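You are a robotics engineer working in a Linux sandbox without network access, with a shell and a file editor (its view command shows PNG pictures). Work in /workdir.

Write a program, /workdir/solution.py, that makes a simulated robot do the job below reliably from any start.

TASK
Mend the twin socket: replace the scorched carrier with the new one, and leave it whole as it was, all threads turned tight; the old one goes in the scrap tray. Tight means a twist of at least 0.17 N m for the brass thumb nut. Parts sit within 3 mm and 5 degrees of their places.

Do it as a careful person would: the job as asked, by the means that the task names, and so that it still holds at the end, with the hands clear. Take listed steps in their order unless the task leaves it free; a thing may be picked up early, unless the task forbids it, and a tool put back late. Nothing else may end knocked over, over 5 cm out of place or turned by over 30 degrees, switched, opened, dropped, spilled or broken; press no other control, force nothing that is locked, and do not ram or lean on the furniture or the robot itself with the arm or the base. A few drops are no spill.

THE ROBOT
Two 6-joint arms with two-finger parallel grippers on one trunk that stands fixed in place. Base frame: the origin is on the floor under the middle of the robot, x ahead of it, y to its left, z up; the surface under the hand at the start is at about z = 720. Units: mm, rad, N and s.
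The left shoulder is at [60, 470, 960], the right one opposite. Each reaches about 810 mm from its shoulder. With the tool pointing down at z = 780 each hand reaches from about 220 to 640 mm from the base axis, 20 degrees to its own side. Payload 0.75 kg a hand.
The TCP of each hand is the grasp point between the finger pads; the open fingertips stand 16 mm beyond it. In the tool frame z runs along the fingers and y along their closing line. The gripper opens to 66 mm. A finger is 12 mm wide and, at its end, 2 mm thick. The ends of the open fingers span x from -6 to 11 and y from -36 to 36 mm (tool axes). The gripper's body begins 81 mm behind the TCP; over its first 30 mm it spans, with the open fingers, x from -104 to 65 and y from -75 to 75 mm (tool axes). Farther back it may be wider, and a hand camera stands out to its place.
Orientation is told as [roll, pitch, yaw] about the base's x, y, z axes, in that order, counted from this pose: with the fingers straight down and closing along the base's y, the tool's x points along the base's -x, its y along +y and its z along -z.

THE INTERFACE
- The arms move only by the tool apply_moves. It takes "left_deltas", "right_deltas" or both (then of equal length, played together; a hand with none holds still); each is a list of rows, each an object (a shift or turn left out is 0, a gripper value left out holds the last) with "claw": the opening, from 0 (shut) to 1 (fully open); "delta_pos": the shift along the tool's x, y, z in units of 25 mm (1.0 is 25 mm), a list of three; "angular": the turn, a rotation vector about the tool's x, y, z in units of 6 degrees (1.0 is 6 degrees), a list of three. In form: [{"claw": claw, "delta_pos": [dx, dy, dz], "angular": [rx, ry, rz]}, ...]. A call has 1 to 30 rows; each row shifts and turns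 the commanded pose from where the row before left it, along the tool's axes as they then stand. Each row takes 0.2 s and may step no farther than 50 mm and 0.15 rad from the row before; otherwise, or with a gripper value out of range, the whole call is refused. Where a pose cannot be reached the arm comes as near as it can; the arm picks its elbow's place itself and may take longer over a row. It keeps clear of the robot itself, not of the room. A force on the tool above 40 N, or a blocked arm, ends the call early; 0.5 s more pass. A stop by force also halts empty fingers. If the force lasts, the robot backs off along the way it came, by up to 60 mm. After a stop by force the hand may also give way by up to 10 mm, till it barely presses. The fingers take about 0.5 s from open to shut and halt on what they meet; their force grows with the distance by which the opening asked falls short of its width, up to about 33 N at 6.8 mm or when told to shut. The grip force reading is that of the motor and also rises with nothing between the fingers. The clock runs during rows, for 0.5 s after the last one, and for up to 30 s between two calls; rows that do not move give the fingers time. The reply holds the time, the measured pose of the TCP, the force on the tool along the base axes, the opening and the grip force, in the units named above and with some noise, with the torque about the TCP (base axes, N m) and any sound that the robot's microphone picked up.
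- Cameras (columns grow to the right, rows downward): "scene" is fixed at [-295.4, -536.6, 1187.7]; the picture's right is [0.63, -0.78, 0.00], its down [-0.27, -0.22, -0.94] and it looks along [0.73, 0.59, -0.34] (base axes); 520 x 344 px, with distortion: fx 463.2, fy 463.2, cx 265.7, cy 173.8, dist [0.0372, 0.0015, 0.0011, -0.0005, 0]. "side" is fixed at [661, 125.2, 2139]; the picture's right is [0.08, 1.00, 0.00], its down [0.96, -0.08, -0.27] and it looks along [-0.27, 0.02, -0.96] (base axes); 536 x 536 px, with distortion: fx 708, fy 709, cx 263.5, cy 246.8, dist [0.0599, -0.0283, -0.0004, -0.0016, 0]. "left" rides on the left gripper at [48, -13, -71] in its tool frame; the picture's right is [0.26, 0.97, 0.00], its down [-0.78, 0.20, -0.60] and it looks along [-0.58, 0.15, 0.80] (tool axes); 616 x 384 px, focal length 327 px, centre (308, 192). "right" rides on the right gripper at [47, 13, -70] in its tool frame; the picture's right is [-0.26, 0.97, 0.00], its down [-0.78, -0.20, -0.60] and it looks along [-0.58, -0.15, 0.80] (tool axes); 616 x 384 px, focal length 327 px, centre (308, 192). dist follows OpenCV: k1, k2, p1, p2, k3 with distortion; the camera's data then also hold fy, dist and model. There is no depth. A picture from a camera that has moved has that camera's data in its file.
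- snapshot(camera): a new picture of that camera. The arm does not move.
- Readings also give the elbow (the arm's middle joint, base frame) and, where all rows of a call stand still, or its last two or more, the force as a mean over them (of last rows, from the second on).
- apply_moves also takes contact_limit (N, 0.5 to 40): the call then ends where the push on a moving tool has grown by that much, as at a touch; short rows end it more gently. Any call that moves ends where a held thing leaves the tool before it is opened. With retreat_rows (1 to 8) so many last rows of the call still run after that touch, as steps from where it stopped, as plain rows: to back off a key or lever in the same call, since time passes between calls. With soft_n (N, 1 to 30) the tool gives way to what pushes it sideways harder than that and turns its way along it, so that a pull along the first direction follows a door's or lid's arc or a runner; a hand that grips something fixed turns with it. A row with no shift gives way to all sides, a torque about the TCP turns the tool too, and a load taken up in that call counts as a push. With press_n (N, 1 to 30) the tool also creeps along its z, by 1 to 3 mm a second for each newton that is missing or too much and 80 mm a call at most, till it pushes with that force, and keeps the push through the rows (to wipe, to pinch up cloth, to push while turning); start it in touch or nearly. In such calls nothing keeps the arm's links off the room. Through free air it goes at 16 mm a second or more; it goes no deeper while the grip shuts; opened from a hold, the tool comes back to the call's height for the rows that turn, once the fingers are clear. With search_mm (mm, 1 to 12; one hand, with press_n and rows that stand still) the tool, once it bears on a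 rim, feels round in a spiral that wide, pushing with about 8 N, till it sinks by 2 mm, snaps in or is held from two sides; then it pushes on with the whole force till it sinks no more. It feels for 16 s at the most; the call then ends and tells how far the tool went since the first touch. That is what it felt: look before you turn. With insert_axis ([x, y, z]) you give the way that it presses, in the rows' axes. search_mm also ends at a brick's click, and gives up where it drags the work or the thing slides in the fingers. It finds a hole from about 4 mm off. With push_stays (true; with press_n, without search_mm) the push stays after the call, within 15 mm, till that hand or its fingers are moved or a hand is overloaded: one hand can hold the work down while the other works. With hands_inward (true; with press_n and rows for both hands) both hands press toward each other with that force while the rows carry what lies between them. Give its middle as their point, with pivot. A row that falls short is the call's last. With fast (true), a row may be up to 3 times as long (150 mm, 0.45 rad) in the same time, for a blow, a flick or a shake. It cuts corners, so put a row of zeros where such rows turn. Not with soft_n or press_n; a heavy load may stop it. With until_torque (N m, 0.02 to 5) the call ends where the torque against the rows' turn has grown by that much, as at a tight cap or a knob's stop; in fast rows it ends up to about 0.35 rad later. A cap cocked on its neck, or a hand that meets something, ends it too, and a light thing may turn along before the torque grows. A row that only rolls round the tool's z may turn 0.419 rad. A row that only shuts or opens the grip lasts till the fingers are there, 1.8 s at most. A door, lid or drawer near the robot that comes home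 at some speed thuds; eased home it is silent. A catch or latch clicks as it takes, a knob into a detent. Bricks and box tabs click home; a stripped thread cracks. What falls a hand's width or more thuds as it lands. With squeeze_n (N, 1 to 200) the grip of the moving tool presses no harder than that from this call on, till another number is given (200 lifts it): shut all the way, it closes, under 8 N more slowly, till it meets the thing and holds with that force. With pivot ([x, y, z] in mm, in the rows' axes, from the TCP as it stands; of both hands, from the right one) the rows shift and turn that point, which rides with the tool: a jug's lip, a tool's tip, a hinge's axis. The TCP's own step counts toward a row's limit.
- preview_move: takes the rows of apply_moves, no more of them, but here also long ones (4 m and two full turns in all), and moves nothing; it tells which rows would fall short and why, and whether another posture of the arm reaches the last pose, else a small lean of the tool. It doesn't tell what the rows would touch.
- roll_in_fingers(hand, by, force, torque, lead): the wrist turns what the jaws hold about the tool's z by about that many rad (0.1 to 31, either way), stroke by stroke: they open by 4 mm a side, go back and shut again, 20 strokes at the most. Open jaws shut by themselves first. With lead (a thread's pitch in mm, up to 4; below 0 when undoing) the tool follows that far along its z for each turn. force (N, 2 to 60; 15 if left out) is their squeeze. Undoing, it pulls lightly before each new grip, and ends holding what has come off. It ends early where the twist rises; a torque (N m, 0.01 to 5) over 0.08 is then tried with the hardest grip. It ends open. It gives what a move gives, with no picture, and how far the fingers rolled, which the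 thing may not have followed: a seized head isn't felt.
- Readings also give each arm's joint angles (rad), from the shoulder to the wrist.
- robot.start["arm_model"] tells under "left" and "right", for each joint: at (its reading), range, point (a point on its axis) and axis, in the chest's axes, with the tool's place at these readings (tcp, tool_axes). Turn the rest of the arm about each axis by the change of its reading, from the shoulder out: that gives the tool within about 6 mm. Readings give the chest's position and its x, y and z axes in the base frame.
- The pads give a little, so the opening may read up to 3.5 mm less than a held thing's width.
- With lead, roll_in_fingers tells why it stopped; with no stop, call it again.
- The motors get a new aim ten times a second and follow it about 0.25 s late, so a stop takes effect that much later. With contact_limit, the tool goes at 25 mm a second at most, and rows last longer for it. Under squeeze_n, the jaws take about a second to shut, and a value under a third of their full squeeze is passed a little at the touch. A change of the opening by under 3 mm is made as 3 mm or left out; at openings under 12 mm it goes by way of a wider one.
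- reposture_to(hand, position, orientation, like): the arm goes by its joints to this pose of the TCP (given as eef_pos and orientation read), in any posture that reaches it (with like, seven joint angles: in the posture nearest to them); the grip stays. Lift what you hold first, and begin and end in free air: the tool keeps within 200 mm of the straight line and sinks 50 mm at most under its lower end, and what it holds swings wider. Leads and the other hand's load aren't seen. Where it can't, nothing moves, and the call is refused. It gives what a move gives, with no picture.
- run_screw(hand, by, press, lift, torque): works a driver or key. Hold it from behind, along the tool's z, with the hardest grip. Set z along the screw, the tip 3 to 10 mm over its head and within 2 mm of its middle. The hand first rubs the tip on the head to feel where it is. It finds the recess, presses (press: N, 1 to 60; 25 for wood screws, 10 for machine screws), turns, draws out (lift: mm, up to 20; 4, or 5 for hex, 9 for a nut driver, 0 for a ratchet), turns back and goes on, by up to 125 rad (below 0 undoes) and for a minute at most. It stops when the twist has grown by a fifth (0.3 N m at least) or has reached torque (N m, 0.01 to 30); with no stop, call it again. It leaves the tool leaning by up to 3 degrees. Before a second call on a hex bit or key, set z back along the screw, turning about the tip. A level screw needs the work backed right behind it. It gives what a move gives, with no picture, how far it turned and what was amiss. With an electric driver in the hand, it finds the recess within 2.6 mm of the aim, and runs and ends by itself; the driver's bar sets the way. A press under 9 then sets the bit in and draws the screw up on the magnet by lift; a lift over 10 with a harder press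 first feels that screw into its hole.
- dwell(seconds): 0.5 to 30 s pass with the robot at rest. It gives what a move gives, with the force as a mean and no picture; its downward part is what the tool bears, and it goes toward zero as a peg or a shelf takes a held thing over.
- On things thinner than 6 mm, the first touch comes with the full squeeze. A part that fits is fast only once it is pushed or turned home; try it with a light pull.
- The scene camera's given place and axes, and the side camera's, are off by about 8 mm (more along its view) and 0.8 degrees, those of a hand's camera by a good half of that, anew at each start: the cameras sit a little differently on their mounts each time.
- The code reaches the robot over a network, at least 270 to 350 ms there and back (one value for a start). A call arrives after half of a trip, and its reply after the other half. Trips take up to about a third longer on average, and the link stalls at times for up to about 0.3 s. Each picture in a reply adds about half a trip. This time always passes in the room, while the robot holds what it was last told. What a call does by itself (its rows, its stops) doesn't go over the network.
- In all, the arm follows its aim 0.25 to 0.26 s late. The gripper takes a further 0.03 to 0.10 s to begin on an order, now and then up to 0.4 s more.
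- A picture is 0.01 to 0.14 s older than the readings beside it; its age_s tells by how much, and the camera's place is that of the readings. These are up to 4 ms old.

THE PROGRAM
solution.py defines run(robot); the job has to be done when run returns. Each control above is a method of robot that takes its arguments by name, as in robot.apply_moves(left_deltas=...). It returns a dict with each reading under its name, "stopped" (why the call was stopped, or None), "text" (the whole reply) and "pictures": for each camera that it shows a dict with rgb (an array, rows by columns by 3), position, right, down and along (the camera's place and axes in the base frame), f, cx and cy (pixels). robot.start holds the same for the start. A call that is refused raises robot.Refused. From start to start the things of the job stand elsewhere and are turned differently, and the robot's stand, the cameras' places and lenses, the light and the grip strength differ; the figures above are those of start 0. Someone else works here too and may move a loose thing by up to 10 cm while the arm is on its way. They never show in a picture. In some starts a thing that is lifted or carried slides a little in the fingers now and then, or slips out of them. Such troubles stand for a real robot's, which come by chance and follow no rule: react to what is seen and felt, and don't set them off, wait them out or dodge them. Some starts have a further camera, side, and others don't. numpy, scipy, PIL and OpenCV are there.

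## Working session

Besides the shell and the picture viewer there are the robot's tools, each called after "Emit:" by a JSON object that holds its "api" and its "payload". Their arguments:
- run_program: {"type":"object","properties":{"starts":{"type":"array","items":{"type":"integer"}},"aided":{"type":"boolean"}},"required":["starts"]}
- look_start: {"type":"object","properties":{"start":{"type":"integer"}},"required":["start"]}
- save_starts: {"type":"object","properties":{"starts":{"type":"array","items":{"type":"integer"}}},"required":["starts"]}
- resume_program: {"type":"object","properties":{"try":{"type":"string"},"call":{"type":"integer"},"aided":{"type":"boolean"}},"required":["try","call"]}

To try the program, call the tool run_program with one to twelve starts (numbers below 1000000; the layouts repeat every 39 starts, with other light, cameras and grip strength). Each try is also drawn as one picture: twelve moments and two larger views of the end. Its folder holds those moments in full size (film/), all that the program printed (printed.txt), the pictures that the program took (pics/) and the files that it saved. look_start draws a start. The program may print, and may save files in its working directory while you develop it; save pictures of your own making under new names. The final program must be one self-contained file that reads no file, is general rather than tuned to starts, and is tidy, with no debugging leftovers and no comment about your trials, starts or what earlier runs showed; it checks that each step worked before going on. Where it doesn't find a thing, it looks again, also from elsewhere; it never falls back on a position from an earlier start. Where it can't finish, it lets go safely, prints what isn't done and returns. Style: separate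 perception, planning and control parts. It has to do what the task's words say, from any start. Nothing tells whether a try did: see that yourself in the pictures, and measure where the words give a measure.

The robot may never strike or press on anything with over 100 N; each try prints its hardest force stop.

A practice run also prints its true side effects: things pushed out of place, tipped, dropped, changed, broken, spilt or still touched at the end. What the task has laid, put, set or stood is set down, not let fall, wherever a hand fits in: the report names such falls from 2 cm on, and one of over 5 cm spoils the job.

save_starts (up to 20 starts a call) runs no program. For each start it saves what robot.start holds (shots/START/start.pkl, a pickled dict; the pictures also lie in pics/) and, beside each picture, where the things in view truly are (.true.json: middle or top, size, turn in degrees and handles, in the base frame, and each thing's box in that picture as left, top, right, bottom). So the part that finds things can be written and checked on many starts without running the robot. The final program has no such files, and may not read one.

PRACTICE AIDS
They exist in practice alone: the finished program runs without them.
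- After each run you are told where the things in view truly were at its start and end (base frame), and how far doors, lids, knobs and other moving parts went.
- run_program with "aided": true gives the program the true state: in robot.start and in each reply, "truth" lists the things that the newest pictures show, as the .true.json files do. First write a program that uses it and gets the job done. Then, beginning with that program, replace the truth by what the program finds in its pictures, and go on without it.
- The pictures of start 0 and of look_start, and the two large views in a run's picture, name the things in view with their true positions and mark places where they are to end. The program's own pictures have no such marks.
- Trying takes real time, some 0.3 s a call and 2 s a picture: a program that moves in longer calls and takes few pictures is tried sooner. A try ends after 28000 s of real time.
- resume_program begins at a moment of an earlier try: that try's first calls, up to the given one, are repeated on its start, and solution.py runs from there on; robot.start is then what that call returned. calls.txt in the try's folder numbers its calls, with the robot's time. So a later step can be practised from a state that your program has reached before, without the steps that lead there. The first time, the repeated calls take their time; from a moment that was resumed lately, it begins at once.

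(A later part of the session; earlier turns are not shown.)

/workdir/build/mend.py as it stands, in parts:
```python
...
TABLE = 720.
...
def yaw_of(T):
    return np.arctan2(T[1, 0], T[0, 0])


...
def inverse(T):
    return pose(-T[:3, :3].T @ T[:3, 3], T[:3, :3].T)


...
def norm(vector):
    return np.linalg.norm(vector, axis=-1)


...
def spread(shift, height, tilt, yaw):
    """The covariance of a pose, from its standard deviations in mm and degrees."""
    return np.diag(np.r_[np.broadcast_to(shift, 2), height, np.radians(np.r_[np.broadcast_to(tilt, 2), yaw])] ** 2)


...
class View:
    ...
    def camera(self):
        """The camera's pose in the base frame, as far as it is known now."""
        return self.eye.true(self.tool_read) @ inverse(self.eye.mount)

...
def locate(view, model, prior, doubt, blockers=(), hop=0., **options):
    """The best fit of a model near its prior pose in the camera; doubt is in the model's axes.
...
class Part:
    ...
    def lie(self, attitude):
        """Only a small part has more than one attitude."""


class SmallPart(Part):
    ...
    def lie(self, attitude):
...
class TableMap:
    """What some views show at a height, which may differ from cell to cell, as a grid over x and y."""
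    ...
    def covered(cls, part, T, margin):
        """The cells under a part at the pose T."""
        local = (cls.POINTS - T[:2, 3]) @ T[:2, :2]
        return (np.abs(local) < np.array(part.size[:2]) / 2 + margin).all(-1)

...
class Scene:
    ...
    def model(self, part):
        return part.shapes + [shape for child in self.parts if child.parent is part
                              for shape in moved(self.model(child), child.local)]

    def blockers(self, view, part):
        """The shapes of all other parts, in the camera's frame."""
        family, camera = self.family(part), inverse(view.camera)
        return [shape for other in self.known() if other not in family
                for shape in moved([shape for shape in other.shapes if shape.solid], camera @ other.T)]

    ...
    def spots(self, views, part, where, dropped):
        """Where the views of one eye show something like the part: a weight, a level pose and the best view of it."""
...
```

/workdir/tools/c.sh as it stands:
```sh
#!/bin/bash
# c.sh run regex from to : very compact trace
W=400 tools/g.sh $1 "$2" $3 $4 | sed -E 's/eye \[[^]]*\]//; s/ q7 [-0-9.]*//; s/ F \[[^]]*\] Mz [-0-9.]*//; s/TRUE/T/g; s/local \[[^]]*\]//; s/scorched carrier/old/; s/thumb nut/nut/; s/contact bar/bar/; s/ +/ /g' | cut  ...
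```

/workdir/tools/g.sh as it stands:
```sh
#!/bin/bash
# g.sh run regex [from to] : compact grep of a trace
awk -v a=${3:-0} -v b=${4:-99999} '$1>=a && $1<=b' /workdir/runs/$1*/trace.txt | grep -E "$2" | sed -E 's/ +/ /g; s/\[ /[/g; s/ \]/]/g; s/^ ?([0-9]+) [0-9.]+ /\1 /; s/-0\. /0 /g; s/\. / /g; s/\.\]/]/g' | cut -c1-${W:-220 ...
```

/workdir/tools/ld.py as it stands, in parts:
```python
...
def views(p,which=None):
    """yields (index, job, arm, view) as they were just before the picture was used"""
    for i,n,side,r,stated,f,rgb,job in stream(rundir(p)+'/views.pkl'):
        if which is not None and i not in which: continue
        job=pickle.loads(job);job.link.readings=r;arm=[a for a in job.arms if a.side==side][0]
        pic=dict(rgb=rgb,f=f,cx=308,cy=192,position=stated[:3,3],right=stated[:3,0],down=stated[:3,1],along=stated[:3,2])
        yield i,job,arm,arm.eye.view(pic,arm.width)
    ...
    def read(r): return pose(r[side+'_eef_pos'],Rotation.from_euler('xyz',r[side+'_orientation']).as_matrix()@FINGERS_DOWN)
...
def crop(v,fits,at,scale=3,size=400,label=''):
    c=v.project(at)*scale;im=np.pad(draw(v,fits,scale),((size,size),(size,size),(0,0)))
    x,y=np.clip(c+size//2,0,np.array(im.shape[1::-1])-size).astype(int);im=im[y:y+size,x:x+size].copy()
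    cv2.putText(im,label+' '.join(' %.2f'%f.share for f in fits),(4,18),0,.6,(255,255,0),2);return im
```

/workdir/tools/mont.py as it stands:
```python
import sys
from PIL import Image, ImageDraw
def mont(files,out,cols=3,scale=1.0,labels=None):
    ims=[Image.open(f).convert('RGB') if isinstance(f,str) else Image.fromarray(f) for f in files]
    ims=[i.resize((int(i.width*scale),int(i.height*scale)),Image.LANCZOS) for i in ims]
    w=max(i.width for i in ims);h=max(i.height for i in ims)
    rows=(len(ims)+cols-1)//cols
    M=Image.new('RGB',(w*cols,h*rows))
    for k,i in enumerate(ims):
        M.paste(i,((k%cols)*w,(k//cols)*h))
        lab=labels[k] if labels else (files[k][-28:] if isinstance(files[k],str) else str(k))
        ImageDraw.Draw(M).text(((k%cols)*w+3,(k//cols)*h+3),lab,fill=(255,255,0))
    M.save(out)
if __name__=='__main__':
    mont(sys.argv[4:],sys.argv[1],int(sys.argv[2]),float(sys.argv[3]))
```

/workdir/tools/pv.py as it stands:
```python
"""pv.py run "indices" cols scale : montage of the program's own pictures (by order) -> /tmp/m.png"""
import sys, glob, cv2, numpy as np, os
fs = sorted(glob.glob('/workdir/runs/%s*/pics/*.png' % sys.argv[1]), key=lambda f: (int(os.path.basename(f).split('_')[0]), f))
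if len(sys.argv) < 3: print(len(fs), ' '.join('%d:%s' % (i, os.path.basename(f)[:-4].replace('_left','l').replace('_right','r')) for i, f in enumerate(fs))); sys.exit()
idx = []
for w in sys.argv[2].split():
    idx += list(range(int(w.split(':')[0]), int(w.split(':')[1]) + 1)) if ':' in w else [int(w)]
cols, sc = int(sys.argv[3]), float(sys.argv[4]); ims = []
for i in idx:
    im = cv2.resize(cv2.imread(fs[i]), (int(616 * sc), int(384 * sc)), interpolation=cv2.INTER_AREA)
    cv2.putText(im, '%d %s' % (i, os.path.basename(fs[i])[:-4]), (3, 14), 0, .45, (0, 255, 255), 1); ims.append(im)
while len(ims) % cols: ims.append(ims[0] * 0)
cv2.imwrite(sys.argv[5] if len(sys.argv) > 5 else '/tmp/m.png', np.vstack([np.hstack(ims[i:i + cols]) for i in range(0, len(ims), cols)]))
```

Emit:
{"api": "run_program", "payload": {"starts": [250,256,231,225,235], "aided": true}}

```text
start 250: the program ran to its end; ended at 1491 s after 838 calls; force stops 0; side effects: none; picture: runs/055_start250/film.png
truly, at the start (base frame, mm): socket block middle [474.0, 111.0, 757.0], turned -76.0 degrees; new carrier middle [384.0, 333.0, 734.0], turned -173.0 degrees; socket cover middle [474.0, 111.0, 760.0], turned -76.0 degrees; brass thumb nut middle [459.0, 169.0, 786.0], turned -76.0 degrees; brass thumb nut middle [488.0, 53.0, 786.0], turned -76.0 degrees; scrap tray top [389.0, -244.0, 724.0], turned -110.0 degrees; clothes peg middle [360.0, -20.0, 725.0], turned -85.0 degrees; scrap tray middle [389.0, -244.0, 734.0], turned -110.0 degrees; spares board middle [410.0, 338.0, 723.0], turned -120.0 degrees; cream plug of the power strip middle [635.0, -85.0, 743.0], turned -139.0 degrees
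truly, at the end (base frame, mm): socket block middle [473.0, 113.0, 757.0], turned -76.0 degrees; new carrier middle [472.0, 113.0, 748.0], turned 104.0 degrees; socket cover middle [473.0, 114.0, 760.0], turned -76.0 degrees; contact bar middle [463.0, 111.0, 758.0], turned -76.0 degrees; contact bar middle [482.0, 116.0, 758.0], turned -75.0 degrees; brass thumb nut middle [458.0, 171.0, 786.0], turned -155.0 degrees; brass thumb nut middle [488.0, 55.0, 786.0], turned -170.0 degrees; scorched carrier middle [387.0, -245.0, 732.0], turned -131.0 degrees; scrap tray top [389.0, -244.0, 724.0], turned -110.0 degrees; spares board middle [410.0, 338.0, 723.0], turned -120.0 degrees; scrap tray middle [389.0, -244.0, 734.0], turned -110.0 degrees; tape drawer middle [353.0, 281.0, 606.0], slid to 0.0 (shut 0.0, open 260.0); leaflet middle [673.0, 347.0, 853.0], turned -89.0 degrees
truly, parts that move: tape drawer slides from 0 (shut) to 260 (open) mm: 0 at the start, 0 to 0 on the way, 0 at the end; tool drawer slides from 0 (shut) to 260 (open) mm: 0 at the start, 0 to 0 on the way, 0 at the end
calls 838 pics 93 real 1482 cpu 66

start 256: the program ran to its end; ended at 1451 s after 806 calls; force stops 0; side effects: none; picture: runs/055_start256/film.png
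truly, at the start (base frame, mm): socket block middle [390.0, 81.0, 757.0], turned -92.0 degrees; new carrier middle [336.0, 438.0, 733.0], turned 121.0 degrees; socket cover middle [390.0, 81.0, 760.0], turned -92.0 degrees; contact bar middle [380.0, 81.0, 758.0], turned -92.0 degrees; contact bar middle [399.0, 80.0, 758.0], turned -92.0 degrees; brass thumb nut middle [391.0, 141.0, 786.0], turned -92.0 degrees; brass thumb nut middle [388.0, 21.0, 786.0], turned -92.0 degrees; scrap tray top [245.0, -53.0, 724.0], turned -86.0 degrees; scrap tray middle [245.0, -53.0, 734.0], turned -86.0 degrees; clothes peg middle [310.0, 80.0, 725.0], turned -85.0 degrees; cream plug of the power strip middle [585.0, 15.0, 743.0], turned -139.0 degrees; spares board middle [272.0, 457.0, 723.0], turned -74.0 degrees; leaflet middle [614.0, 436.0, 853.0], turned -102.0 degrees; tape drawer middle [303.0, 381.0, 606.0], slid to 0.0 (shut 0.0, open 260.0)
truly, at the end (base frame, mm): socket block middle [398.0, 75.0, 757.0], turned -93.0 degrees; new carrier middle [398.0, 75.0, 748.0], turned -93.0 degrees; socket cover middle [398.0, 75.0, 760.0], turned -92.0 degrees; contact bar middle [388.0, 76.0, 758.0], turned -93.0 degrees; contact bar middle [407.0, 74.0, 758.0], turned -93.0 degrees; brass thumb nut middle [401.0, 135.0, 786.0], turned -137.0 degrees; brass thumb nut middle [395.0, 15.0, 786.0], turned 174.0 degrees; scorched carrier middle [256.0, -61.0, 732.0], turned 1.0 degrees; scrap tray top [245.0, -53.0, 724.0], turned -86.0 degrees; spares board middle [272.0, 457.0, 723.0], turned -74.0 degrees; leaflet middle [614.0, 436.0, 853.0], turned -102.0 degrees; tape drawer middle [303.0, 381.0, 606.0], slid to 0.0 (shut 0.0, open 260.0); clothes peg middle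 [310.0, 80.0, 725.0], turned -85.0 degrees
truly, parts that move: tape drawer slides from 0 (shut) to 260 (open) mm: 0 at the start, 0 to 0 on the way, 0 at the end; tool drawer slides from 0 (shut) to 260 (open) mm: 0 at the start, 0 to 0 on the way, 0 at the end
Trying again: stopped in row 18 (left hand): the held thing left the tool; the commanded pose is now the measured one.
Trying again: the cover has slipped out.
Trying again: stopped in row 6 (left hand): the held thing left the tool; the commanded pose is now the measured one.
Trying again: the new carrier has slipped out.
calls 806 pics 95 real 1496 cpu 68

start 231: the program ran to its end; ended at 932 s after 490 calls; force stops 0; side effects: none; picture: runs/055_start231/film.png
truly, at the start (base frame, mm): socket block middle [477.0, 68.0, 757.0], turned -116.0 degrees; new carrier middle [385.0, 335.0, 733.0], turned -11.0 degrees; socket cover middle [477.0, 68.0, 760.0], turned -116.0 degrees; brass thumb nut middle [504.0, 122.0, 786.0], turned -116.0 degrees; brass thumb nut middle [451.0, 14.0, 786.0], turned -116.0 degrees; scrap tray top [272.0, -134.0, 724.0], turned -88.0 degrees; clothes peg middle [360.0, 30.0, 725.0], turned -85.0 degrees; scrap tray middle [272.0, -134.0, 734.0], turned -88.0 degrees; spares board middle [314.0, 322.0, 723.0], turned -114.0 degrees; tool drawer middle [353.0, -206.0, 606.0], slid to 0.0 (shut 0.0, open 260.0); cream plug of the power strip middle [635.0, -35.0, 743.0], turned -139.0 degrees; tape drawer middle [353.0, 331.0, 606.0], slid to 0.0 (shut 0.0, open 260.0)
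truly, at the end (base frame, mm): socket block middle [454.0, 99.0, 757.0], turned -115.0 degrees; new carrier middle [455.0, 98.0, 748.0], turned -115.0 degrees; socket cover middle [279.0, 164.0, 740.0], turned -114.0 degrees; contact bar middle [289.0, 11.0, 741.0], turned -82.0 degrees; brass thumb nut middle [372.0, 200.0, 726.0], turned 119.0 degrees; brass thumb nut middle [336.0, 130.0, 726.0], turned -129.0 degrees; scorched carrier middle [285.0, 10.0, 728.0], turned -82.0 degrees; scrap tray top [272.0, -134.0, 724.0], turned -88.0 degrees; spares board middle [314.0, 322.0, 723.0], turned -114.0 degrees; scrap tray middle [272.0, -134.0, 734.0], turned -88.0 degrees; leaflet middle [637.0, 427.0, 853.0], turned -86.0 degrees; tape drawer middle [353.0, 331.0, 606.0], slid to 0.0 (shut 0.0, open 260.0)
truly, parts that move: tool drawer slides from 0 (shut) to 260 (open) mm: 0 at the start, 0 to 0 on the way, 0 at the end; tape drawer slides from 0 (shut) to 260 (open) mm: 0 at the start, 0 to 0 on the way, 0 at the end
Trying again: stopped in row 6 (left hand): the held thing left the tool; the commanded pose is now the measured one.
Trying again: the new carrier has slipped out.
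Trying again: the new carrier was not where it had been.
Trying again: stopped in row 7 (left hand): the held thing left the tool; the commanded pose is now the measured one.
Trying again: the contact bar has slipped out.
Trying again: the contact bar was not where it had been.
Trying again: the contact bar was not where it had been.
Trying again: the fingers did not get round the contact bar.
Trying again: the fingers did not get round the contact bar.
Trying again: the contact bar was not where it had been.
Trying again: the fingers did not get round the contact bar.
Trying again: the fingers did not get round the contact bar.
Trying again: the fingers did not get round the contact bar.
Cannot move a contact bar: it did not work after several tries. Not done: move a contact bar; move a contact bar; put the scorched carrier in the tray; put the cover on; screw a thumb nut on; screw a thumb nut on; slide the socket back
calls 490 pics 77 real 861 cpu 81

start 225: the program ran to its end; ended at 1509 s after 814 calls; force stops 0; side effects: none; picture: runs/055_start225/film.png
truly, at the start (base frame, mm): socket block middle [532.0, 247.0, 757.0], turned -110.0 degrees; new carrier middle [429.0, 461.0, 734.0], turned -41.0 degrees; socket cover middle [532.0, 247.0, 760.0], turned -110.0 degrees; brass thumb nut middle [553.0, 303.0, 786.0], turned -110.0 degrees; brass thumb nut middle [512.0, 191.0, 786.0], turned -110.0 degrees; scrap tray top [427.0, -129.0, 724.0], turned -62.0 degrees; spares board middle [411.0, 483.0, 723.0], turned -113.0 degrees; clothes peg middle [410.0, 80.0, 725.0], turned -85.0 degrees; scrap tray middle [427.0, -129.0, 734.0], turned -62.0 degrees; tape drawer middle [403.0, 381.0, 606.0], slid to 0.0 (shut 0.0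, open 260.0); leaflet middle [771.0, 399.0, 853.0], turned -86.0 degrees
truly, at the end (base frame, mm): socket block middle [532.0, 247.0, 757.0], turned -111.0 degrees; new carrier middle [531.0, 247.0, 748.0], turned -111.0 degrees; socket cover middle [532.0, 247.0, 760.0], turned -111.0 degrees; contact bar middle [522.0, 250.0, 758.0], turned -111.0 degrees; contact bar middle [540.0, 244.0, 758.0], turned -111.0 degrees; brass thumb nut middle [553.0, 303.0, 786.0], turned -162.0 degrees; brass thumb nut middle [510.0, 191.0, 786.0], turned -159.0 degrees; scorched carrier middle [428.0, -126.0, 732.0], turned 98.0 degrees; scrap tray top [427.0, -129.0, 724.0], turned -62.0 degrees; spares board middle [411.0, 483.0, 723.0], turned -113.0 degrees; tape drawer middle [403.0, 381.0, 606.0], slid to 0.0 (shut 0.0, open 260.0); scrap tray middle [427.0, -129.0, 734.0], turned -62.0 degrees
truly, parts that move: tape drawer slides from 0 (shut) to 260 (open) mm: 0 at the start, 0 to 0 on the way, 0 at the end; tool drawer slides from 0 (shut) to 260 (open) mm: 0 at the start, 0 to 0 on the way, 0 at the end
calls 814 pics 92 real 1533 cpu 66

start 235: the program ran to its end; ended at 1965 s after 1060 calls; force stops 0; side effects: none; picture: runs/055_start235/film.png
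truly, at the start (base frame, mm): socket block middle [449.0, 162.0, 757.0], turned -93.0 degrees; new carrier middle [355.0, 506.0, 732.0], turned -22.0 degrees; socket cover middle [449.0, 162.0, 760.0], turned -93.0 degrees; contact bar middle [439.0, 163.0, 758.0], turned -93.0 degrees; contact bar middle [458.0, 162.0, 758.0], turned -93.0 degrees; brass thumb nut middle [451.0, 222.0, 786.0], turned -93.0 degrees; brass thumb nut middle [446.0, 103.0, 786.0], turned -93.0 degrees; scrap tray top [264.0, -130.0, 724.0], turned -63.0 degrees; scrap tray middle [264.0, -130.0, 734.0], turned -63.0 degrees; clothes peg middle [310.0, 80.0, 725.0], turned -85.0 degrees; spares board middle [307.0, 441.0, 723.0], turned -123.0 degrees; cream plug of the power strip middle [585.0, 15.0, 743.0], turned -139.0 degrees; leaflet middle [634.0, 464.0, 853.0], turned -92.0 degrees
truly, at the end (base frame, mm): socket block middle [445.0, 165.0, 757.0], turned -90.0 degrees; new carrier middle [444.0, 165.0, 748.0], turned -90.0 degrees; socket cover middle [445.0, 166.0, 760.0], turned -90.0 degrees; contact bar middle [435.0, 165.0, 758.0], turned -90.0 degrees; contact bar middle [454.0, 165.0, 758.0], turned -90.0 degrees; brass thumb nut middle [444.0, 225.0, 786.0], turned -35.0 degrees; brass thumb nut middle [445.0, 105.0, 786.0], turned -140.0 degrees; scorched carrier middle [266.0, -127.0, 732.0], turned 27.0 degrees; scrap tray top [264.0, -130.0, 724.0], turned -63.0 degrees; spares board middle [307.0, 441.0, 723.0], turned -123.0 degrees; tape drawer middle [303.0, 381.0, 606.0], slid to 0.0 (shut 0.0, open 260.0); leaflet middle [634.0, 464.0, 853.0], turned -92.0 degrees; scrap tray middle [264.0, -130.0, 734.0], turned -63.0 degrees
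truly, parts that move: tape drawer slides from 0 (shut) to 260 (open) mm: 0 at the start, 0 to 0 on the way, 0 at the end; tool drawer slides from 0 (shut) to 260 (open) mm: 0 at the start, 0 to 0 on the way, 0 at the end
Trying again: stopped in row 7 (left hand): the held thing left the tool; the commanded pose is now the measured one.
Trying again: the thumb nut has slipped out.
Trying again: the thumb nut was not where it had been.
Trying again: the thumb nut was not where it had been.
Trying again: the thumb nut was not where it had been.
Trying again: something is in the way of the thumb nut.
Trying again: something is in the way of the thumb nut.
calls 1060 pics 131 real 1898 cpu 104
```

```bash
cd /workdir; grep -n "slipped out\|STEP 7" runs/055_start231/printed.txt | head; W=150 tools/c.sh 055_start231 "." 395 470 | grep -v "settle\|grip \|rise " | head -60; python3 tools/pv.py 055_start231 | tail -c 420
```

```text
2:Trying again: the new carrier has slipped out.
5:Trying again: the contact bar has slipped out.
395 look 61 l at [353 23.1 761.6] w 65.8
395 track bar FAIL 0.60/96 d [0 0 0 0 0 0] 
395 >find left bar
395 >view_from left [336.4 61.9 930]
397 travel 2 h 837 left [0.1 -0.3 -0.3] posture [524.2 1.4 -0] l at [336.3 62.2 930.3] w 65.8
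398 look 62 l at [336.3 62.2 930.3] w 65.8
398 >spot (View) bar . True
398 search bar ok 0.72/98 d [6.2 -8.9 0.9 0.5 -25.4 -0.1] 
398 >inspect bar
398 >view_from left [319.8 28.7 785.3]
401 travel 3 h 837 left [0.6 0.4 0.6] posture [517.7 1.1 1.1] l at [319.2 28.3 784.7] w 65.8
402 look 63 l at [319.2 28.3 784.7] w 65.8
402 attitudes None:0,29,0,32 1:12,0,21,0 2:25,0,25,0
402 identify bar ok 0.16/86 d [-5 8.6 -0.5 3.7 24.2 -1.7] A2 T [289, 11, 741] y-82 t90 err [67.9 14 -12.2] -3.7
402 !!! TROUBLE the bar was not where it had been
402 >recover
402 >move_bar bar
402 >fit bar new carrier ([0 -9.5 8])
402 >fetch bar new carrier ([0 -9.5 8])
402 >stand_up bar
402 plan grasp (34.00,left,[-7.1 0 20]) lean 40
402 >park bar [.] 40
402 plan grasp (0.44,left,[-3.8 0 22.2]) lean 20
402 >reach_for left bar [-3.8 0 22.2]
405 travel 3 h 837 left [1.4 -0.4 -0.1] posture [527.1 1.1 1] l at [354.7 26.1 790.6] w 65.8
407 look 64 l at [354.7 26.5 789.6] w 65.8
407 track bar ok 0.77/56 d [-0.2 0.3 0.7 0.5 0.4 -0.1] A2 T [289, 11, 741] y-82 t90 err [67.8 13.8 -11.4] -3.9
411 look 65 l at [355.3 25.2 761] w 65.8
411 track bar ok 0.72/96 d [2.8 -0.2 1 1.1 -0.9 0.5] 
415 lower 3 left [0.6 -2.3 6.5 -6.1 -3.8 5.8] l at [353.8 23.7 748.8] w 66.0 
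416 !!! TROUBLE the fingers did not get round the bar
416 >recover
416 >move_bar bar
416 >fit bar new carrier ([0 -9.5 8])
416 >fetch bar new carrier ([0 -9.5 8])
416 >stand_up bar
416 plan grasp (32.93,left,[-7.1 0 20]) lean 40
416 >park bar [.] 40
416 plan grasp (5.35,left,[0 0 23.2]) lean 0
416 >drag bar
416 >reach_for left bar [0 0 23.2]
420 travel 4 h 837 left [0.6 0.4 1.3] posture [483.4 0.7 -1.6] l at [348.7 25.3 789.6] w 65.8
422 look 66 l at [348.5 25.6 788.9] w 65.8
422 track bar ok 0.68/96 d [-0.2 -1.2 -0.8 -3.8 -0.2 0.3] 
425 look 67 l at [349.7 25.4 759] w 65.8
425 track bar ok 0.71/90 d [-0.8 -0.3 -0.6 -0.5 0.5 0.2] A2 T [289, 11, 741] y-82 t90 err [66.3 14.7 -12.6] -1.9
429 lower 2 left [1.3 -3.3 14.8 -9.9 -12.8 -0.9] l at [352 22.1 755.6] w 66.0 
430 !!! TROUBLE the fingers did not get round the bar
430 >recover
430 >move_bar bar
430 >fit bar new carrier ([0 -9.5 8])
430 >fetch bar new carrier ([0 -9.5 8])
430 >stand_up bar
430 plan grasp (34.40,left,[-7.1 0 20]) lean 40
430 >park bar [.] 40
430 plan grasp (5.12,left,[0 0 23.2]) lean 0
430 >drag bar
430 >reach_for left bar [0 0 23.2]
435 travel 5 h 837 left [0.1 1.4 -0.3] posture [502.9 0.8 1.5] l at [350.6 24 790.1] w 65.8
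437 look 68 l at [350.5 24.3 789.7] w 65.8
41l 29:245l 30:255l 31:260l 32:263l 33:272l 34:277l 35:286l 36:291l 37:294l 38:309l 39:315l 40:322l 41:328l 42:333l 43:342l 44:347l 45:351l 46:353l 47:357l 48:360l 49:370l 50:378l 51:381l 52:386l 53:394l 54:399l 55:402l 56:411l 57:416l 58:419l 59:426l 60:429l 61:432l 62:436l 63:441l 64:445l 65:448l 66:452l 67:457l 68:461l 69:473l 70:476l 71:489l 72:492l 73:495l 74:499l 75:504l 76:507l 77:518l 78:520l 79:531r 80:533r
```

```bash
cd /workdir && W=150 tools/c.sh 055_start231 "." 335 394 | grep -v "settle\|grip \|rise \|plan \|>[fmsr]\|look\|travel" | head -36; python3 tools/pv.py 055_start231 "55:66" 4 0.55 /tmp/m.png
```

```text
335 measure new carrier ok 0.85/194 d [-0.3 0.6 1 0.1 0.2 7.9] T [454, 98, 766] y-115 t1 err [2.4 4 -0.5] -1.0
335 track socket ok 0.92/88 d [0.1 0 0 0 0 0.6] T [455, 98, 757] y-115 t0 err [1.3 3.1 -0] -0.1
340 measure new carrier ok 0.84/195 d [0.1 0.8 0 0.2 0.1 7.9] T [456, 96, 758] y-115 t1 err [1.6 3.8 -0.4] -0.4
340 track socket ok 0.95/78 d [-0.1 0 0 0 0 -0.2] T [455, 98, 757] y-115 t0 err [1.3 3.1 -0] -0.3
340 >pass_rim left [456 99.3 766.6]
341 dip [0.1 -0.7 4.5 -0.6 0.2 -0.3] Fz 7 T [455, 97, 754] y-115 t1 e
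342 stir [0.8 1.7 -0.8 0.4 0 0.1] Fz 4 T [453, 99, 748] y-115 t0 e T [453, 99, 757] y-11
343 lower 1 left [0.3 -0.4 -0.8 -1.4 -0.3 0.1] l at [455.2 100.3 759.8] w 43.4 T [453, 98, 749] y-115 t0 err [2.4 4.1 -1.3] -0.3
343 >let_go left
347 track socket ok 0.81/338 d [0.9 1 0 0 0 -0.2] T [453, 99, 757] y-115 t0 err [2.7 3.3 -0] -0.5
347 >check_seated left View new carrier ..
347 measure new carrier ok 0.89/210 d [0.7 0.2 -1.5 0.9 -0.9 -0.1] T [453, 98, 748] y-115 t0 err [2.9 4.8 -1] -0.6
347 === STEP 7 call 347 real 618 cpu 45
352 track old ok 0.63/311 d [0.1 -0.2 0 0 0.1 0.2] 
355 track old ok 0.70/264 d [0 0 0 0 0.1 -0] T [289, 9, 728] y-85 t0 err [0 2.1 0.5] -0.5
360 lower 2 left [-0.4 -0.5 -0.2 -0.8 0.1 -0.7] l at [298 11.5 756.5] w 14.3 
360 >lift left bar
363 measure bar ok 0.81/63 d [0.2 0.2 1.7 0.5 -0.7 -0.3] T [297, 10, 755] y-85 t0 err [0.6 1.7 2] -1.0
363 >insert left new carrier ([0 -9.5 8])
364 STOP stopped in row 7 (left hand): the held thing left the tool; the commanded pose is now the measured one
365 !!! TROUBLE stopped in row 7 (left hand): the held thing left the tool; the commanded pose is now the measured one
366 >view_from left [278.7 50.2 930]
368 search bar ok 0.58/96 d [19 -61.8 2.6 -5.1 8.6 91.5] A2 T [289, 11, 741] y-82 t90 err [69.1 22.9 -8.5] -2.4
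368 >inspect bar
368 >view_from left [324.9 30 787.6]
371 attitudes None:0,30,0,29 1:11,0,21,0 2:35,0,25,0
371 identify bar ok 0.12/72 d [-2.4 9.5 -2.4 16.6 -1.4 178.4] A2 T [289, 11, 741] y-82 t90 err [71 13.6 -10.5] -3.4
371 !!! TROUBLE the bar has slipped out
371 >park bar [.] 40
377 track bar ok 0.68/96 d [0.4 0.1 0.7 1.2 -1.1 -0.1] A2 T [289, 11, 741] y-82 t90 err [70.9 13.5 -9.8] -3.1
380 track bar FAIL 0.60/96 d [0 0 0 0 0 0] 
380 >view_from left [338.1 61.7 930]
383 search bar ok 0.54/72 d [-5.6 9.5 2.2 -2.9 23.9 1.3] 
383 >inspect bar
383 >view_from left [321.8 30.2 786.6]
387 attitudes None:0,28,0,15 1:21,0,12,0 2:25,0,25,0
```

View /tmp/m.png

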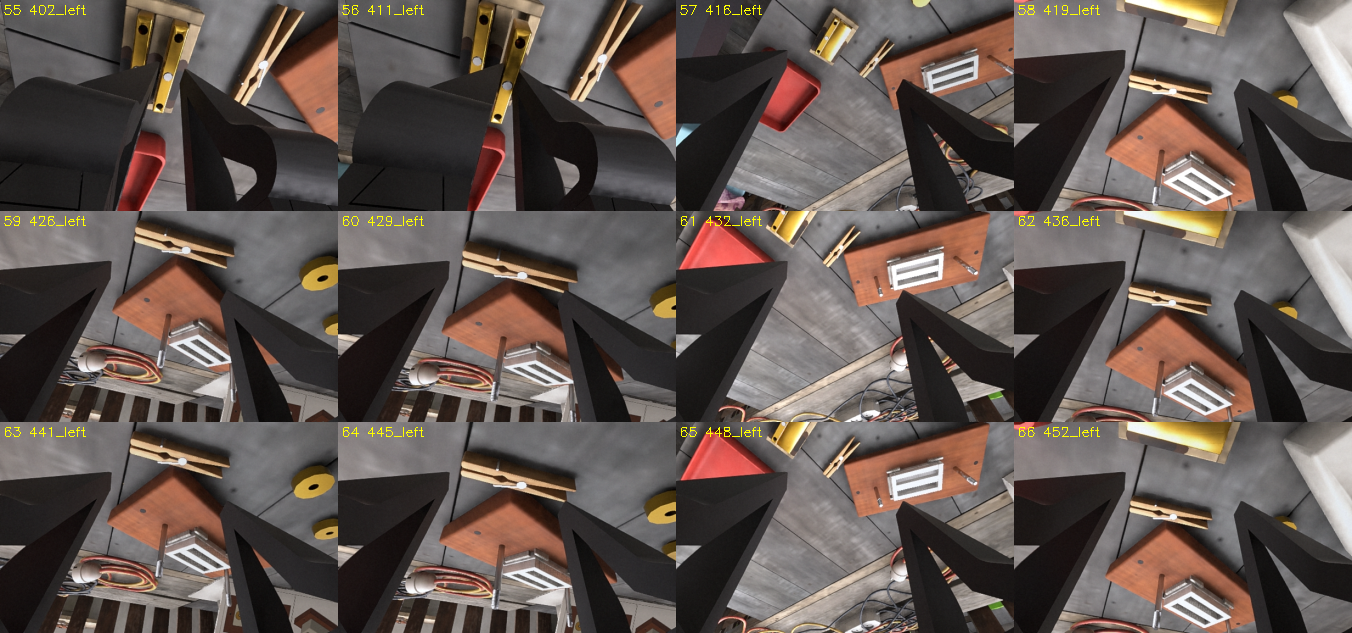

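```bash
cd /workdir && sed -n 118,200p dev/hooks.py | cut -c1-210; cat tools/ld.py | cut -c1-200; ls runs/055_start231 | tr '\n' ' '
```

```text
        return letgo0(self, arm)
    M.Handler.let_go = let_go
    rim0 = M.Handler.pass_rim
    def pass_rim(self, arm, rim): S.local = arm.held.local; return rim0(self, arm, rim)
    M.Handler.pass_rim = pass_rim
    for n in ('grasp', 'parking', 'socket_shift'): traced(M.Planner, n, lambda s, a, k, r, c, n=n: tr('plan', n, fmt(r), 'lean %.0f' % np.degrees(np.arccos(-r[2][2, 2])) if n == 'grasp' else ''), False)
    init0 = M.Job.__init__
    def init(self, robot):
        init0(self, robot); S.job = self; S.link = self.link
    M.Job.__init__ = init
    carry0 = M.Job.carry_out
    def carry(self, step):
        pickle.dump((self, S.n, S.step, S.pic), open('ck%02d.pkl' % S.step, 'wb'))
        tr('=== STEP', S.step, 'call', S.n, 'real %.0f cpu %.0f' % (time.time() - S.t0, time.process_time())); S.step += 1
        return carry0(self, step)
    M.Job.carry_out = carry
    T0 = M.Trouble.__init__
    def tinit(self, *a): T0(self, *a); tr('!!! TROUBLE', *a)
    M.Trouble.__init__ = tinit
def restore(robot, path):
    if '/v' in path:
        run, rest = path.split('/v'); pic, S.step = map(int, rest.split(':'))
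        with open('/workdir/runs/' + run + '/views.pkl', 'rb') as f:
            while True:
                row = pickle.load(f)
                if row[0] == pic: break
        job, S.n, S.pic = pickle.loads(row[-1]), row[1], pic
    else: job, S.n, S.step, S.pic = pickle.load(open('/workdir/runs/' + path + '.pkl', 'rb'))
    job.link.robot, job.link.readings = robot, robot.start; S.job, S.link = job, job.link
    if not hasattr(job.planner, 'hazard'):
        M = sys.modules['mend']; rows = []
        with open('/workdir/runs/' + path.split('/')[0] + '/views.pkl', 'rb') as f: rows = [pickle.load(f) for _ in range(11)]
        early = pickle.loads(rows[-1][-1]); vs = []
        for i, n, side, r, stated, focal, rgb, _ in rows[:10]:
            vs.append([a for a in early.arms if a.side == side][0].eye.view(dict(rgb=rgb, f=focal, cx=308, cy=192, position=stated[:3, 3], right=stated[:3, 0], down=stated[:3, 1], along=stated[:3, 2]), r[side +
        job.planner = M.Planner(early.scene, job.arms); job.planner.map_table(vs); job.planner.scene = job.scene
    return job
def resume(M, robot, path, last=None):
    job = restore(robot, path); first = S.step; steps0 = M.Job.steps
    M.Job.steps = lambda self: steps0(self)[first:last]
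    cls = M.Job
    def once(robot): M.Job = cls; return job
    M.Job = once
    try: M.run(robot)
    finally: M.Job = cls; flush()

def sabotage(M, drops):
    """practice only: lets the load fall before an insertion; drops = [(name, lean, side tilt, height)] in order"""
    insert0 = M.Handler.insert; drops = list(drops)
    def insert(self, arm, onto, seats):
        part = arm.held
        if drops and part.name == drops[0][0]:
            _, lean, side, height = drops.pop(0); place = self.planner.parking(arm, part)
            tilt = M.pose(M.UP * height, M.turn(np.radians([side, lean, 0])))
            self.go(arm, place @ tilt @ M.inverse(part.local)); arm.grip(66); arm.rise(40); arm.grip(0); self.check_grip(arm)
        return insert0(self, arm, onto, seats)
    M.Handler.insert = insert

def adopt(M, robot, path, places):
    """practice only: a checkpoint of another try of the same start, with the things put where they are in this one"""
    job = restore(robot, path)
    for arm in job.arms: arm.command, arm.staleness, arm.held, arm.gripping = arm.read, np.inf, None, False
    for get, (x, y, yaw) in places.items():
        part = eval('job.scene.' + get); job.scene.lay(part, M.level((x, y, 720), np.radians(yaw)), M.spread(5, .2, .3, 4))
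    return job

def once(M, f, *a):
    try: return f(*a)
    except M.Trouble as t: print('trouble', t)

def auto(M, robot, cases):
    """practice only: cases = [(path, call, last)]; picks the one whose call has the time of robot.start"""
    for path, call, last in cases:
        with open('/workdir/runs/' + path.split('/')[0] + '/log.pkl', 'rb') as f:
            t = None
            while True:
                n, c, k, r = pickle.load(f); t = r.get('time_s', t)
                if n == call: break
        if abs(t - robot.start['time_s']) < 1.5: return resume(M, robot, path, last)
    print('no case at', robot.start['time_s'])
import sys,pickle,glob,time
sys.path.insert(0,'/workdir/dev');sys.path.insert(0,'/workdir/tools')
import hooks
M=hooks.load('/workdir/build/mend.py');globals().update({k:v for k,v in vars(M).items() if not k.startswith('__')})
from mont import mont
np.set_printoptions(precision=1,suppress=True,linewidth=220)
def rundir(p): return sorted(glob.glob('/workdir/runs/%s*'%p))[-1]
def stream(path):
    with open(path,'rb') as f:
        while True:
            try: yield pickle.load(f)
            except EOFError: return
def log(p): return list(stream(rundir(p)+'/log.pkl'))
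def views(p,which=None):
    """yields (index, job, arm, view) as they were just before the picture was used"""
    for i,n,side,r,stated,f,rgb,job in stream(rundir(p)+'/views.pkl'):
        if which is not None and i not in which: continue
        job=pickle.loads(job);job.link.readings=r;arm=[a for a in job.arms if a.side==side][0]
        pic=dict(rgb=rgb,f=f,cx=308,cy=192,position=stated[:3,3],right=stated[:3,0],down=stated[:3,1],along=stated[:3,2])
        yield i,job,arm,arm.eye.view(pic,arm.width)
def draw(v,fits,scale=1.5,label=''):
    im=cv2.resize(v.rgb.astype(np.uint8),None,fx=scale,fy=scale,interpolation=cv2.INTER_CUBIC)
    for f in fits:
        label+=' %.2f'%f.share
        if not f.count: continue
        for uv,h in zip(v.project(apply(f.T,f.outline.points)),f.hit):
            x,y=((uv+.5)*scale).astype(int);im[max(y,0):max(y+2,0),max(x,0):max(x+2,0)]=(0,200,255) if h>.4 else (255,0,255)
    cv2.putText(im,label,(4,18),0,.6,(255,255,0),2)
    return im
def commands(L,side,K,cmd=None):
    """per call: commanded joints of each row, joints read before and after"""
    out=[];q=None
    def read(r): return pose(r[side+'_eef_pos'],Rotation.from_euler('xyz',r[side+'_orientation']).as_matrix()@FINGERS_DOWN)
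    for n,c,k,r in L:
        if 'time_s' not in r: continue
        qa=K.solve(read(r),np.array(r[side+'_joint angles'])[K.JOINTS]);rows=[];q=qa if q is None else q
        if c=='reposture_to' and k['hand']==side: cmd=pose(k['position'],Rotation.from_euler('xyz',k['orientation']).as_matrix()@FINGERS_DOWN);rows=[K.solve(cmd,qa)]
        elif c=='apply_moves' and side+'_deltas' in k and cmd is not None:
            qq=q
            for row in k[side+'_deltas']:
                cmd=nudged(cmd,np.r_[np.array(row.get('delta_pos',[0,0,0]))*25,np.array(row.get('angular',[0,0,0]))*np.radians(6)]);qq=K.solve(cmd,qq);rows.append(qq)
            if r['stopped']: cmd=read(r)
        if rows: out.append((n,np.array(rows),q,qa,r,k))
        q=qa
    return out
from scipy.spatial import cKDTree
def calibrate(build,par,free,data,iters=4,psd=1.5):
    """data: dicts with V, prior, doubt, blockers"""
    par=dict(par);p0=dict(par)
    for it in range(iters):
        for d in data:
            Md=build(par)
            f=locate(d['V'],Md,d['prior'],d['doubt'],d.get('blockers',()),swell=.3)
            d['T']=f.T;d['fit']=f
        if not free: break
        H=np.eye(len(free))/psd**2;g=-np.array([par[k]-p0[k] for k in free])/psd**2
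        for d in data:
            V=d['V'];O=Outline(V,build(par),d['T'],d.get('blockers',()))
            if len(O.points)<10: continue
            at,cl=O.peaks(V,6);like=cl*np.exp(-.5*(at/(3.5 if it<iters-2 else 1.3))**2);j=like.argmax(1);w=like.max(1)*O.weight;a=at[np.arange(len(j)),j]
            def shift(p,T):
                Q=Outline(V,build(p),T,(),margin=-50);t=cKDTree(np.c_[Q.uv,Q.shape*1e3,Q.normal*20]);dist,i=t.query(np.c_[O.uv,O.shape*1e3,O.normal*20])
                return np.where(dist<15,((Q.uv[i]-O.uv)*Q.normal[i]).sum(1),0)
            J=[np.clip(shift({**par,k:par[k]+.05},d['T'])/.05,-8,8) for k in free]
            e=np.r_[[.05]*3,[5e-4]*3]
            Jp=[((V.project(apply(nudged(d['T'],np.eye(6)[k]*e[k]),O.points))-O.uv)*O.normal).sum(1)/e[k] for k in range(6)]
            Jb=[np.array([0,1,0,-1,0,1.])[O.channel],np.isin(O.channel,(YELLOW,METAL))*1.]
            A=np.array(J+Jp+Jb).T;Hh=(A.T*w)@A/2;gg=A.T@(w*a)/2;n=len(free);P=np.linalg.inv(d['doubt'])
            Hh[n:n+6,n:n+6]+=P;gg[n:n+6]-=P@offset(d['prior'],d['T']);Hh[-2:,-2:]+=np.eye(2)/.3**2;K=Hh[:n,n:]@np.linalg.inv(Hh[n:,n:])
            H+=Hh[:n,:n]-K@Hh[n:,:n];g+=gg[:n]-K@gg[n:]
        for k,dx in zip(free,np.linalg.solve(H,g)):par[k]+=dx
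    if free: print({k:(round(float(par[k]),2),round(float(s),2)) for k,s in zip(free,np.sqrt(np.diag(np.linalg.inv(H))))})
    print('share',[round(d['fit'].share,2) for d in data])
    return par
def crop(v,fits,at,scale=3,size=400,label=''):
    c=v.project(at)*scale;im=np.pad(draw(v,fits,scale),((size,size),(size,size),(0,0)))
    x,y=np.clip(c+size//2,0,np.array(im.shape[1::-1])-size).astype(int);im=im[y:y+size,x:x+size].copy()
    cv2.putText(im,label+' '.join(' %.2f'%f.share for f in fits),(4,18),0,.6,(255,255,0),2);return im
calls.txt ck00.pkl ck01.pkl ck02.pkl ck03.pkl ck04.pkl ck05.pkl ck06.pkl ck07.pkl ck08.pkl ck09.pkl film film.png log.pkl pics printed.txt solution.py trace.txt v001.jpg v002.jpg v003.jpg v004.jpg v005.jpg v006.jpg v007.jpg v008.jpg v009.jpg v010.jpg v011.jpg v012.jpg v013.jpg v014.jpg v015.jpg v016.jpg v017.jpg v018.jpg v019.jpg v020.jpg v021.jpg v022.jpg v023.jpg v024.jpg v025.jpg v026.jpg v027.jpg v028.jpg v029.jpg v030.jpg v031.jpg v032.jpg v033.jpg v034.jpg v035.jpg v036.jpg v037.jpg v038.jpg v039.jpg v040.jpg v041.jpg v042.jpg v043.jpg v044.jpg v045.jpg v046.jpg v047.jpg v048.jpg v049.jpg v050.jpg v051.jpg v052.jpg v053.jpg v054.jpg v055.jpg v056.jpg v057.jpg v058.jpg v059.jpg v060.jpg v061.jpg v062.jpg v063.jpg v064.jpg v065.jpg v066.jpg v067.jpg v068.jpg v069.jpg v070.jpg v071.jpg v072.jpg v073.jpg v074.jpg v075.jpg v076.jpg v077.jpg views.pkl 
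```

```bash
cd /workdir && sed -n '/^class Outline/,$p' src/p1_tracker.py
```

```text
class Outline:
    """The edge points of a model that the camera sees. T and the blockers are in the camera's frame."""

    def __init__(self, view, model, T, blockers=(), margin=3):
        eye, rows = inverse(T)[:3, 3], [np.zeros((0, 13))]
        body = -1
        for index, shape in enumerate(model):
            body = body if shape.sunk else index
            if shape.channel is not None:
                edges, R = shape.edges(apply(inverse(shape.at), eye)), shape.at[:3, :3]
                rows.append(np.c_[apply(shape.at, edges[:, :3]), edges[:, 3:6] @ R.T, edges[:, 6:] @ R.T,
                                  np.tile([shape.channel, shape.weight, index, body], (len(edges), 1))])
        rows = np.vstack(rows)
        keep = (apply(T, rows[:, :3])[:, 2] > 15) & view.sees(view.project(apply(T, rows[:, :3])), margin)
        for index, shape in enumerate(list(model) + moved(blockers, inverse(T))):
            if shape.solid:
                local = inverse(shape.at)
                keep &= ~shape.hides(apply(local, rows[:, :3]), apply(local, eye)) | (rows[:, 11:] == index).any(1)
        rows = rows[keep]
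        self.points, self.channel, self.weight = rows[:, :3], rows[:, 9].astype(int), rows[:, 10]
        self.shape = rows[:, 11].astype(int)
        self.uv = view.project(apply(T, self.points))
        self.along = unit(view.project(apply(T, self.points + .1 * rows[:, 3:6])) - self.uv)
        normal = self.along[:, ::-1] * [-1, 1]
        outward = view.project(apply(T, self.points + .1 * rows[:, 6:9])) - self.uv
        self.normal = normal * np.sign((outward * normal).sum(1, keepdims=True) + 1e-12)

    def peaks(self, view, reach):
        """The offsets along each normal at which the picture has a fitting edge, and how clear each is."""
        steps = np.arange(-reach - 1.5, reach + 2.)
        uv = ((self.uv + np.array([-1.2, 0, 1.2])[:, None, None] * self.along)[:, :, None]
              + self.normal[:, None] * steps[:, None])

        def fall(channel):
            index = [uv[..., 1], uv[..., 0], np.broadcast_to(channel[:, None], uv.shape[:3])]
            return -np.diff(map_coordinates(view.planes, index, order=1, mode='nearest').mean(0)).T

        drop = contrast(self.channel, fall).T
        a, b, c = drop[:, :-2], drop[:, 1:-1], drop[:, 2:]
        at = steps[1:-2] + .5 + np.clip(.5 * (a - c) / np.minimum(a - 2 * b + c, -1e-6), -.5, .5)
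        seen = view.sees(self.uv[:, None] + self.normal[:, None] * at[..., None], 1)
        strength = np.where((b > a) & (b >= c) & (b > 0) & seen, b, 0)
        best = np.argsort(-strength, axis=1)[:, :3]
        at, strength = np.take_along_axis(at, best, 1), np.take_along_axis(strength, best, 1)
        return at, strength ** 2 / (strength ** 2 + 2.5 ** 2) * np.sqrt(strength / (strength[:, :1] + 1e-6))


class Fit:
    """A model's pose T in the camera, fitted to the picture's edges from a first guess.

    share is the part of the outline that lies on edges. info and pull are the curvature and
    the slope, at T, of the log likelihood that the picture gives.
    """

    def __init__(self, view, model, T, prior, doubt, blockers=(), swell=.6):
        self.T, self.share, self.count, self.score = T, 0., 0, -np.inf
        known = np.zeros((8, 8))
        known[:6, :6], known[6:, 6:] = np.linalg.inv(doubt), np.eye(2) / swell ** 2
        bloom = np.zeros(2)
        for scale in (5, 3, 1.8, 1.2, .9):
            outline = Outline(view, model, T, blockers)
            if len(outline.points) < 8:
                return
            at, clear = outline.peaks(view, int(2.5 * scale + 2))
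            blooms = np.c_[np.array([0, 1, -1, 0, 1])[outline.channel], outline.channel == METAL]
            weight = outline.weight / (4 * scale ** 2)
            for _ in range(3):
                points = apply(T, outline.points)
                miss = at - (((view.project(points) - outline.uv) * outline.normal).sum(1) + blooms @ bloom)[:, None]
                match = clear * np.exp(-.5 * (miss / scale) ** 2)
                match /= match.sum(1, keepdims=True) + .15
                across = outline.normal * view.focal / points[:, 2:]
                slope = np.c_[across, -(across * points[:, :2]).sum(1) / points[:, 2]] @ T[:3, :3]
                J = np.c_[slope, np.cross(outline.points, slope), blooms]
                H = (J.T * match.sum(1) * weight) @ J + known
                step = np.linalg.solve(H, J.T @ ((match * miss).sum(1) * weight) - known @ np.r_[offset(prior, T), bloom])
                T, bloom = nudged(T, step[:6]), bloom + step[6:]
        self.T, self.outline, self.count = T, outline, len(outline.points)
        self.hit = (clear * np.exp(-.5 * (miss / 1.2) ** 2)).max(1)
        self.share = np.average(self.hit, weights=outline.weight)
        self.pull = known[:6, :6] @ offset(prior, T)
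        self.doubt = np.linalg.inv(H)[:6, :6]
        self.info = np.linalg.inv(self.doubt) - known[:6, :6]
        self.score = (self.hit - .25) @ outline.weight - .5 * offset(prior, T) @ self.pull

    @property
    def good(self):
        return self.count >= 15 and self.share >= .5


def guesses(view, model, prior, doubt, blockers):
    """A few distinct poses near the prior whose outlines lie well on the picture's edges."""
    outline = Outline(view, model, prior, blockers, margin=-60)
    if len(outline.points) < 8:
        return []
    random = np.random.default_rng(0)
    some = random.permutation(len(outline.points))[:160]
    points, normal, root = outline.points[some], outline.normal[some], np.linalg.cholesky(doubt)

    def projected(samples):
        steps = samples @ root.T
        turned = np.einsum('kij,nj->kni', Rotation.from_rotvec(steps[:, 3:]).as_matrix(), points)
        return view.project(apply(prior, turned + steps[:, None, :3]))

    samples = random.normal(size=(2500, 6)) * random.uniform(.3, 1.4, (2500, 1))
    for blur, jitter in ((6, .3), (4, .18), (2.5, .1), (2.5, 0)):
        uv = projected(samples)
        slopes, pixels = view.gradient(blur), view.pixel(uv)
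        edge = np.maximum(contrast(outline.channel[some], lambda channel: -(slopes[(channel, *pixels)] * normal).sum(-1)), 0)
        rating = ((edge / (edge + 6) - .12) * view.sees(uv, 1)) @ outline.weight[some] - .15 * (samples ** 2).sum(1)
        samples = samples[np.argsort(-rating)[:40]]
        if jitter:
            noise = random.normal(size=(800, 6)) * jitter * random.uniform(.2, 1, (800, 1))
            samples = np.r_[samples, np.repeat(samples, 20, 0) + noise]
    uv, chosen = projected(samples), []
    for index in range(len(samples)):
        if all(np.abs(((uv[index] - uv[other]) * normal).sum(1)).mean() > 2.5 for other in chosen):
            chosen.append(index)
    return [nudged(prior, root @ samples[index]) for index in chosen[:3]]


def locate(view, model, prior, doubt, blockers=(), hop=0., **options):
    """The best fit of a model near its prior pose in the camera; doubt is in the model's axes.

    Parallel edges can hold a fit one edge off, so it is also tried from a hop to each side.
    """
    def best(starts):
        return max((Fit(view, model, T, prior, doubt, blockers, **options) for T in starts), key=lambda fit: fit.score)

    fit = best([prior] + guesses(view, model, prior, doubt, blockers))
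    if hop:
        fit = best([fit.T @ pose(hop * way) for way in (0 * X, X, -X, Y, -Y, UP, -UP)])
    return fit
```

```bash
cd /workdir && cat > /tmp/a.py <<'E'
exec(open('tools/ld.py').read())
run='055_start231'
ims=[]
for i,job,arm,v in views(run,[54]):
    sc=job.scene; bar=[b for b in sc.bars if b.parent is None][0]
    print(i, bar.T[:3,3], 'old', sc.old.T[:3,3], np.degrees(yaw_of(sc.old.T)))
    near=job.planner.range&(norm(TableMap.POINTS-bar.T[:2,3])<140)
    for att in bar.attitudes:
        bar.lie(att)
        for w,T,view in sc.spots([v],bar,near,True):
            height,tilt=(4+.2*abs(T[2,3]-TABLE),11)
            fit=locate(view,sc.model(bar),inverse(view.camera)@T,spread(7,6+height/2,tilt,5),sc.blockers(view,bar))
            Q=view.camera@fit.T
            print(att,'w %.2f'%w,T[:3,3],'%.0f'%np.degrees(yaw_of(T)),'-> %.2f/%d sc %.1f'%(fit.share,fit.count,fit.score-.2*fit.count),Q[:3,3],'clutter %.2f'%job.planner.clutter[TableMap.covered(bar,T,0)].mean())
            if att==1 and norm(T[:2,3]-[289,11])<25: ims.append(crop(v,[fit],fit.T[:3,3],4,400))
    cv2.imwrite('/tmp/m.png',np.hstack(ims+[cv2.resize(np.dstack([job.planner.clutter*255]*3)[:140,100:240].astype(np.uint8),(400,400),interpolation=0)])[...,::-1])
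E
python3 /tmp/a.py
```

```text
54 [299.4  10.2 720. ] old [289.   11.1 720. ] 94.4598641477487
None w 1.46 [354.  39. 720.] 96 -> 0.65/136 sc 26.2 [358.2  42.2 728.2] clutter 0.76
None w 1.18 [357.  18. 720.] 96 -> 0.64/136 sc 24.4 [362.6  27.2 719.9] clutter 0.86
None w 1.12 [354.  60. 720.] 96 -> 0.57/136 sc 14.3 [359.8  51.5 720.6] clutter 0.49
None w 0.85 [360.  -3. 720.] 96 -> 0.60/136 sc 11.3 [364.7  24.8 715.2] clutter 0.51
None w 0.82 [372.  48. 720.] 150 -> 0.38/83 sc -6.9 [369.2  46.6 718.1] clutter 0.33
1 w 0.75 [360.  36. 720.] 0 -> 0.79/93 sc 26.5 [362.   25.9 720.1] clutter 0.81
1 w 0.56 [357.  66. 720.] 12 -> 0.74/95 sc 16.0 [359.2  48.1 720.1] clutter 0.37
1 w 0.52 [360.   6. 720.] -6 -> 0.56/90 sc 1.3 [364.8  24.6 713.8] clutter 0.54
1 w 0.43 [384.  54. 740.] 90 -> 0.17/70 sc -20.6 [379.9  61.3 741.6] clutter 0.40
1 w 0.42 [ 333. -108.  720.] 18 -> 0.49/98 sc -2.3 [ 321.5 -107.2  719.7] clutter 0.71
2 w 1.46 [354.  39. 720.] -174 -> 0.78/98 sc 31.3 [358.9  34.5 727.6] clutter 0.76
2 w 1.02 [357.   9. 720.] -174 -> 0.79/98 sc 29.5 [363.1  26.6 718.7] clutter 0.65
2 w 0.99 [354.  69. 720.] -174 -> 0.57/98 sc 9.6 [357.5  58.  724.8] clutter 0.33
2 w 0.70 [381.  54. 740.] -96 -> 0.29/98 sc -24.6 [378.8  26.7 739.8] clutter 0.43
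2 w 0.70 [285. -51. 720.] 96 -> 0.58/96 sc 6.7 [289.  -64.7 724.6] clutter 0.31
```

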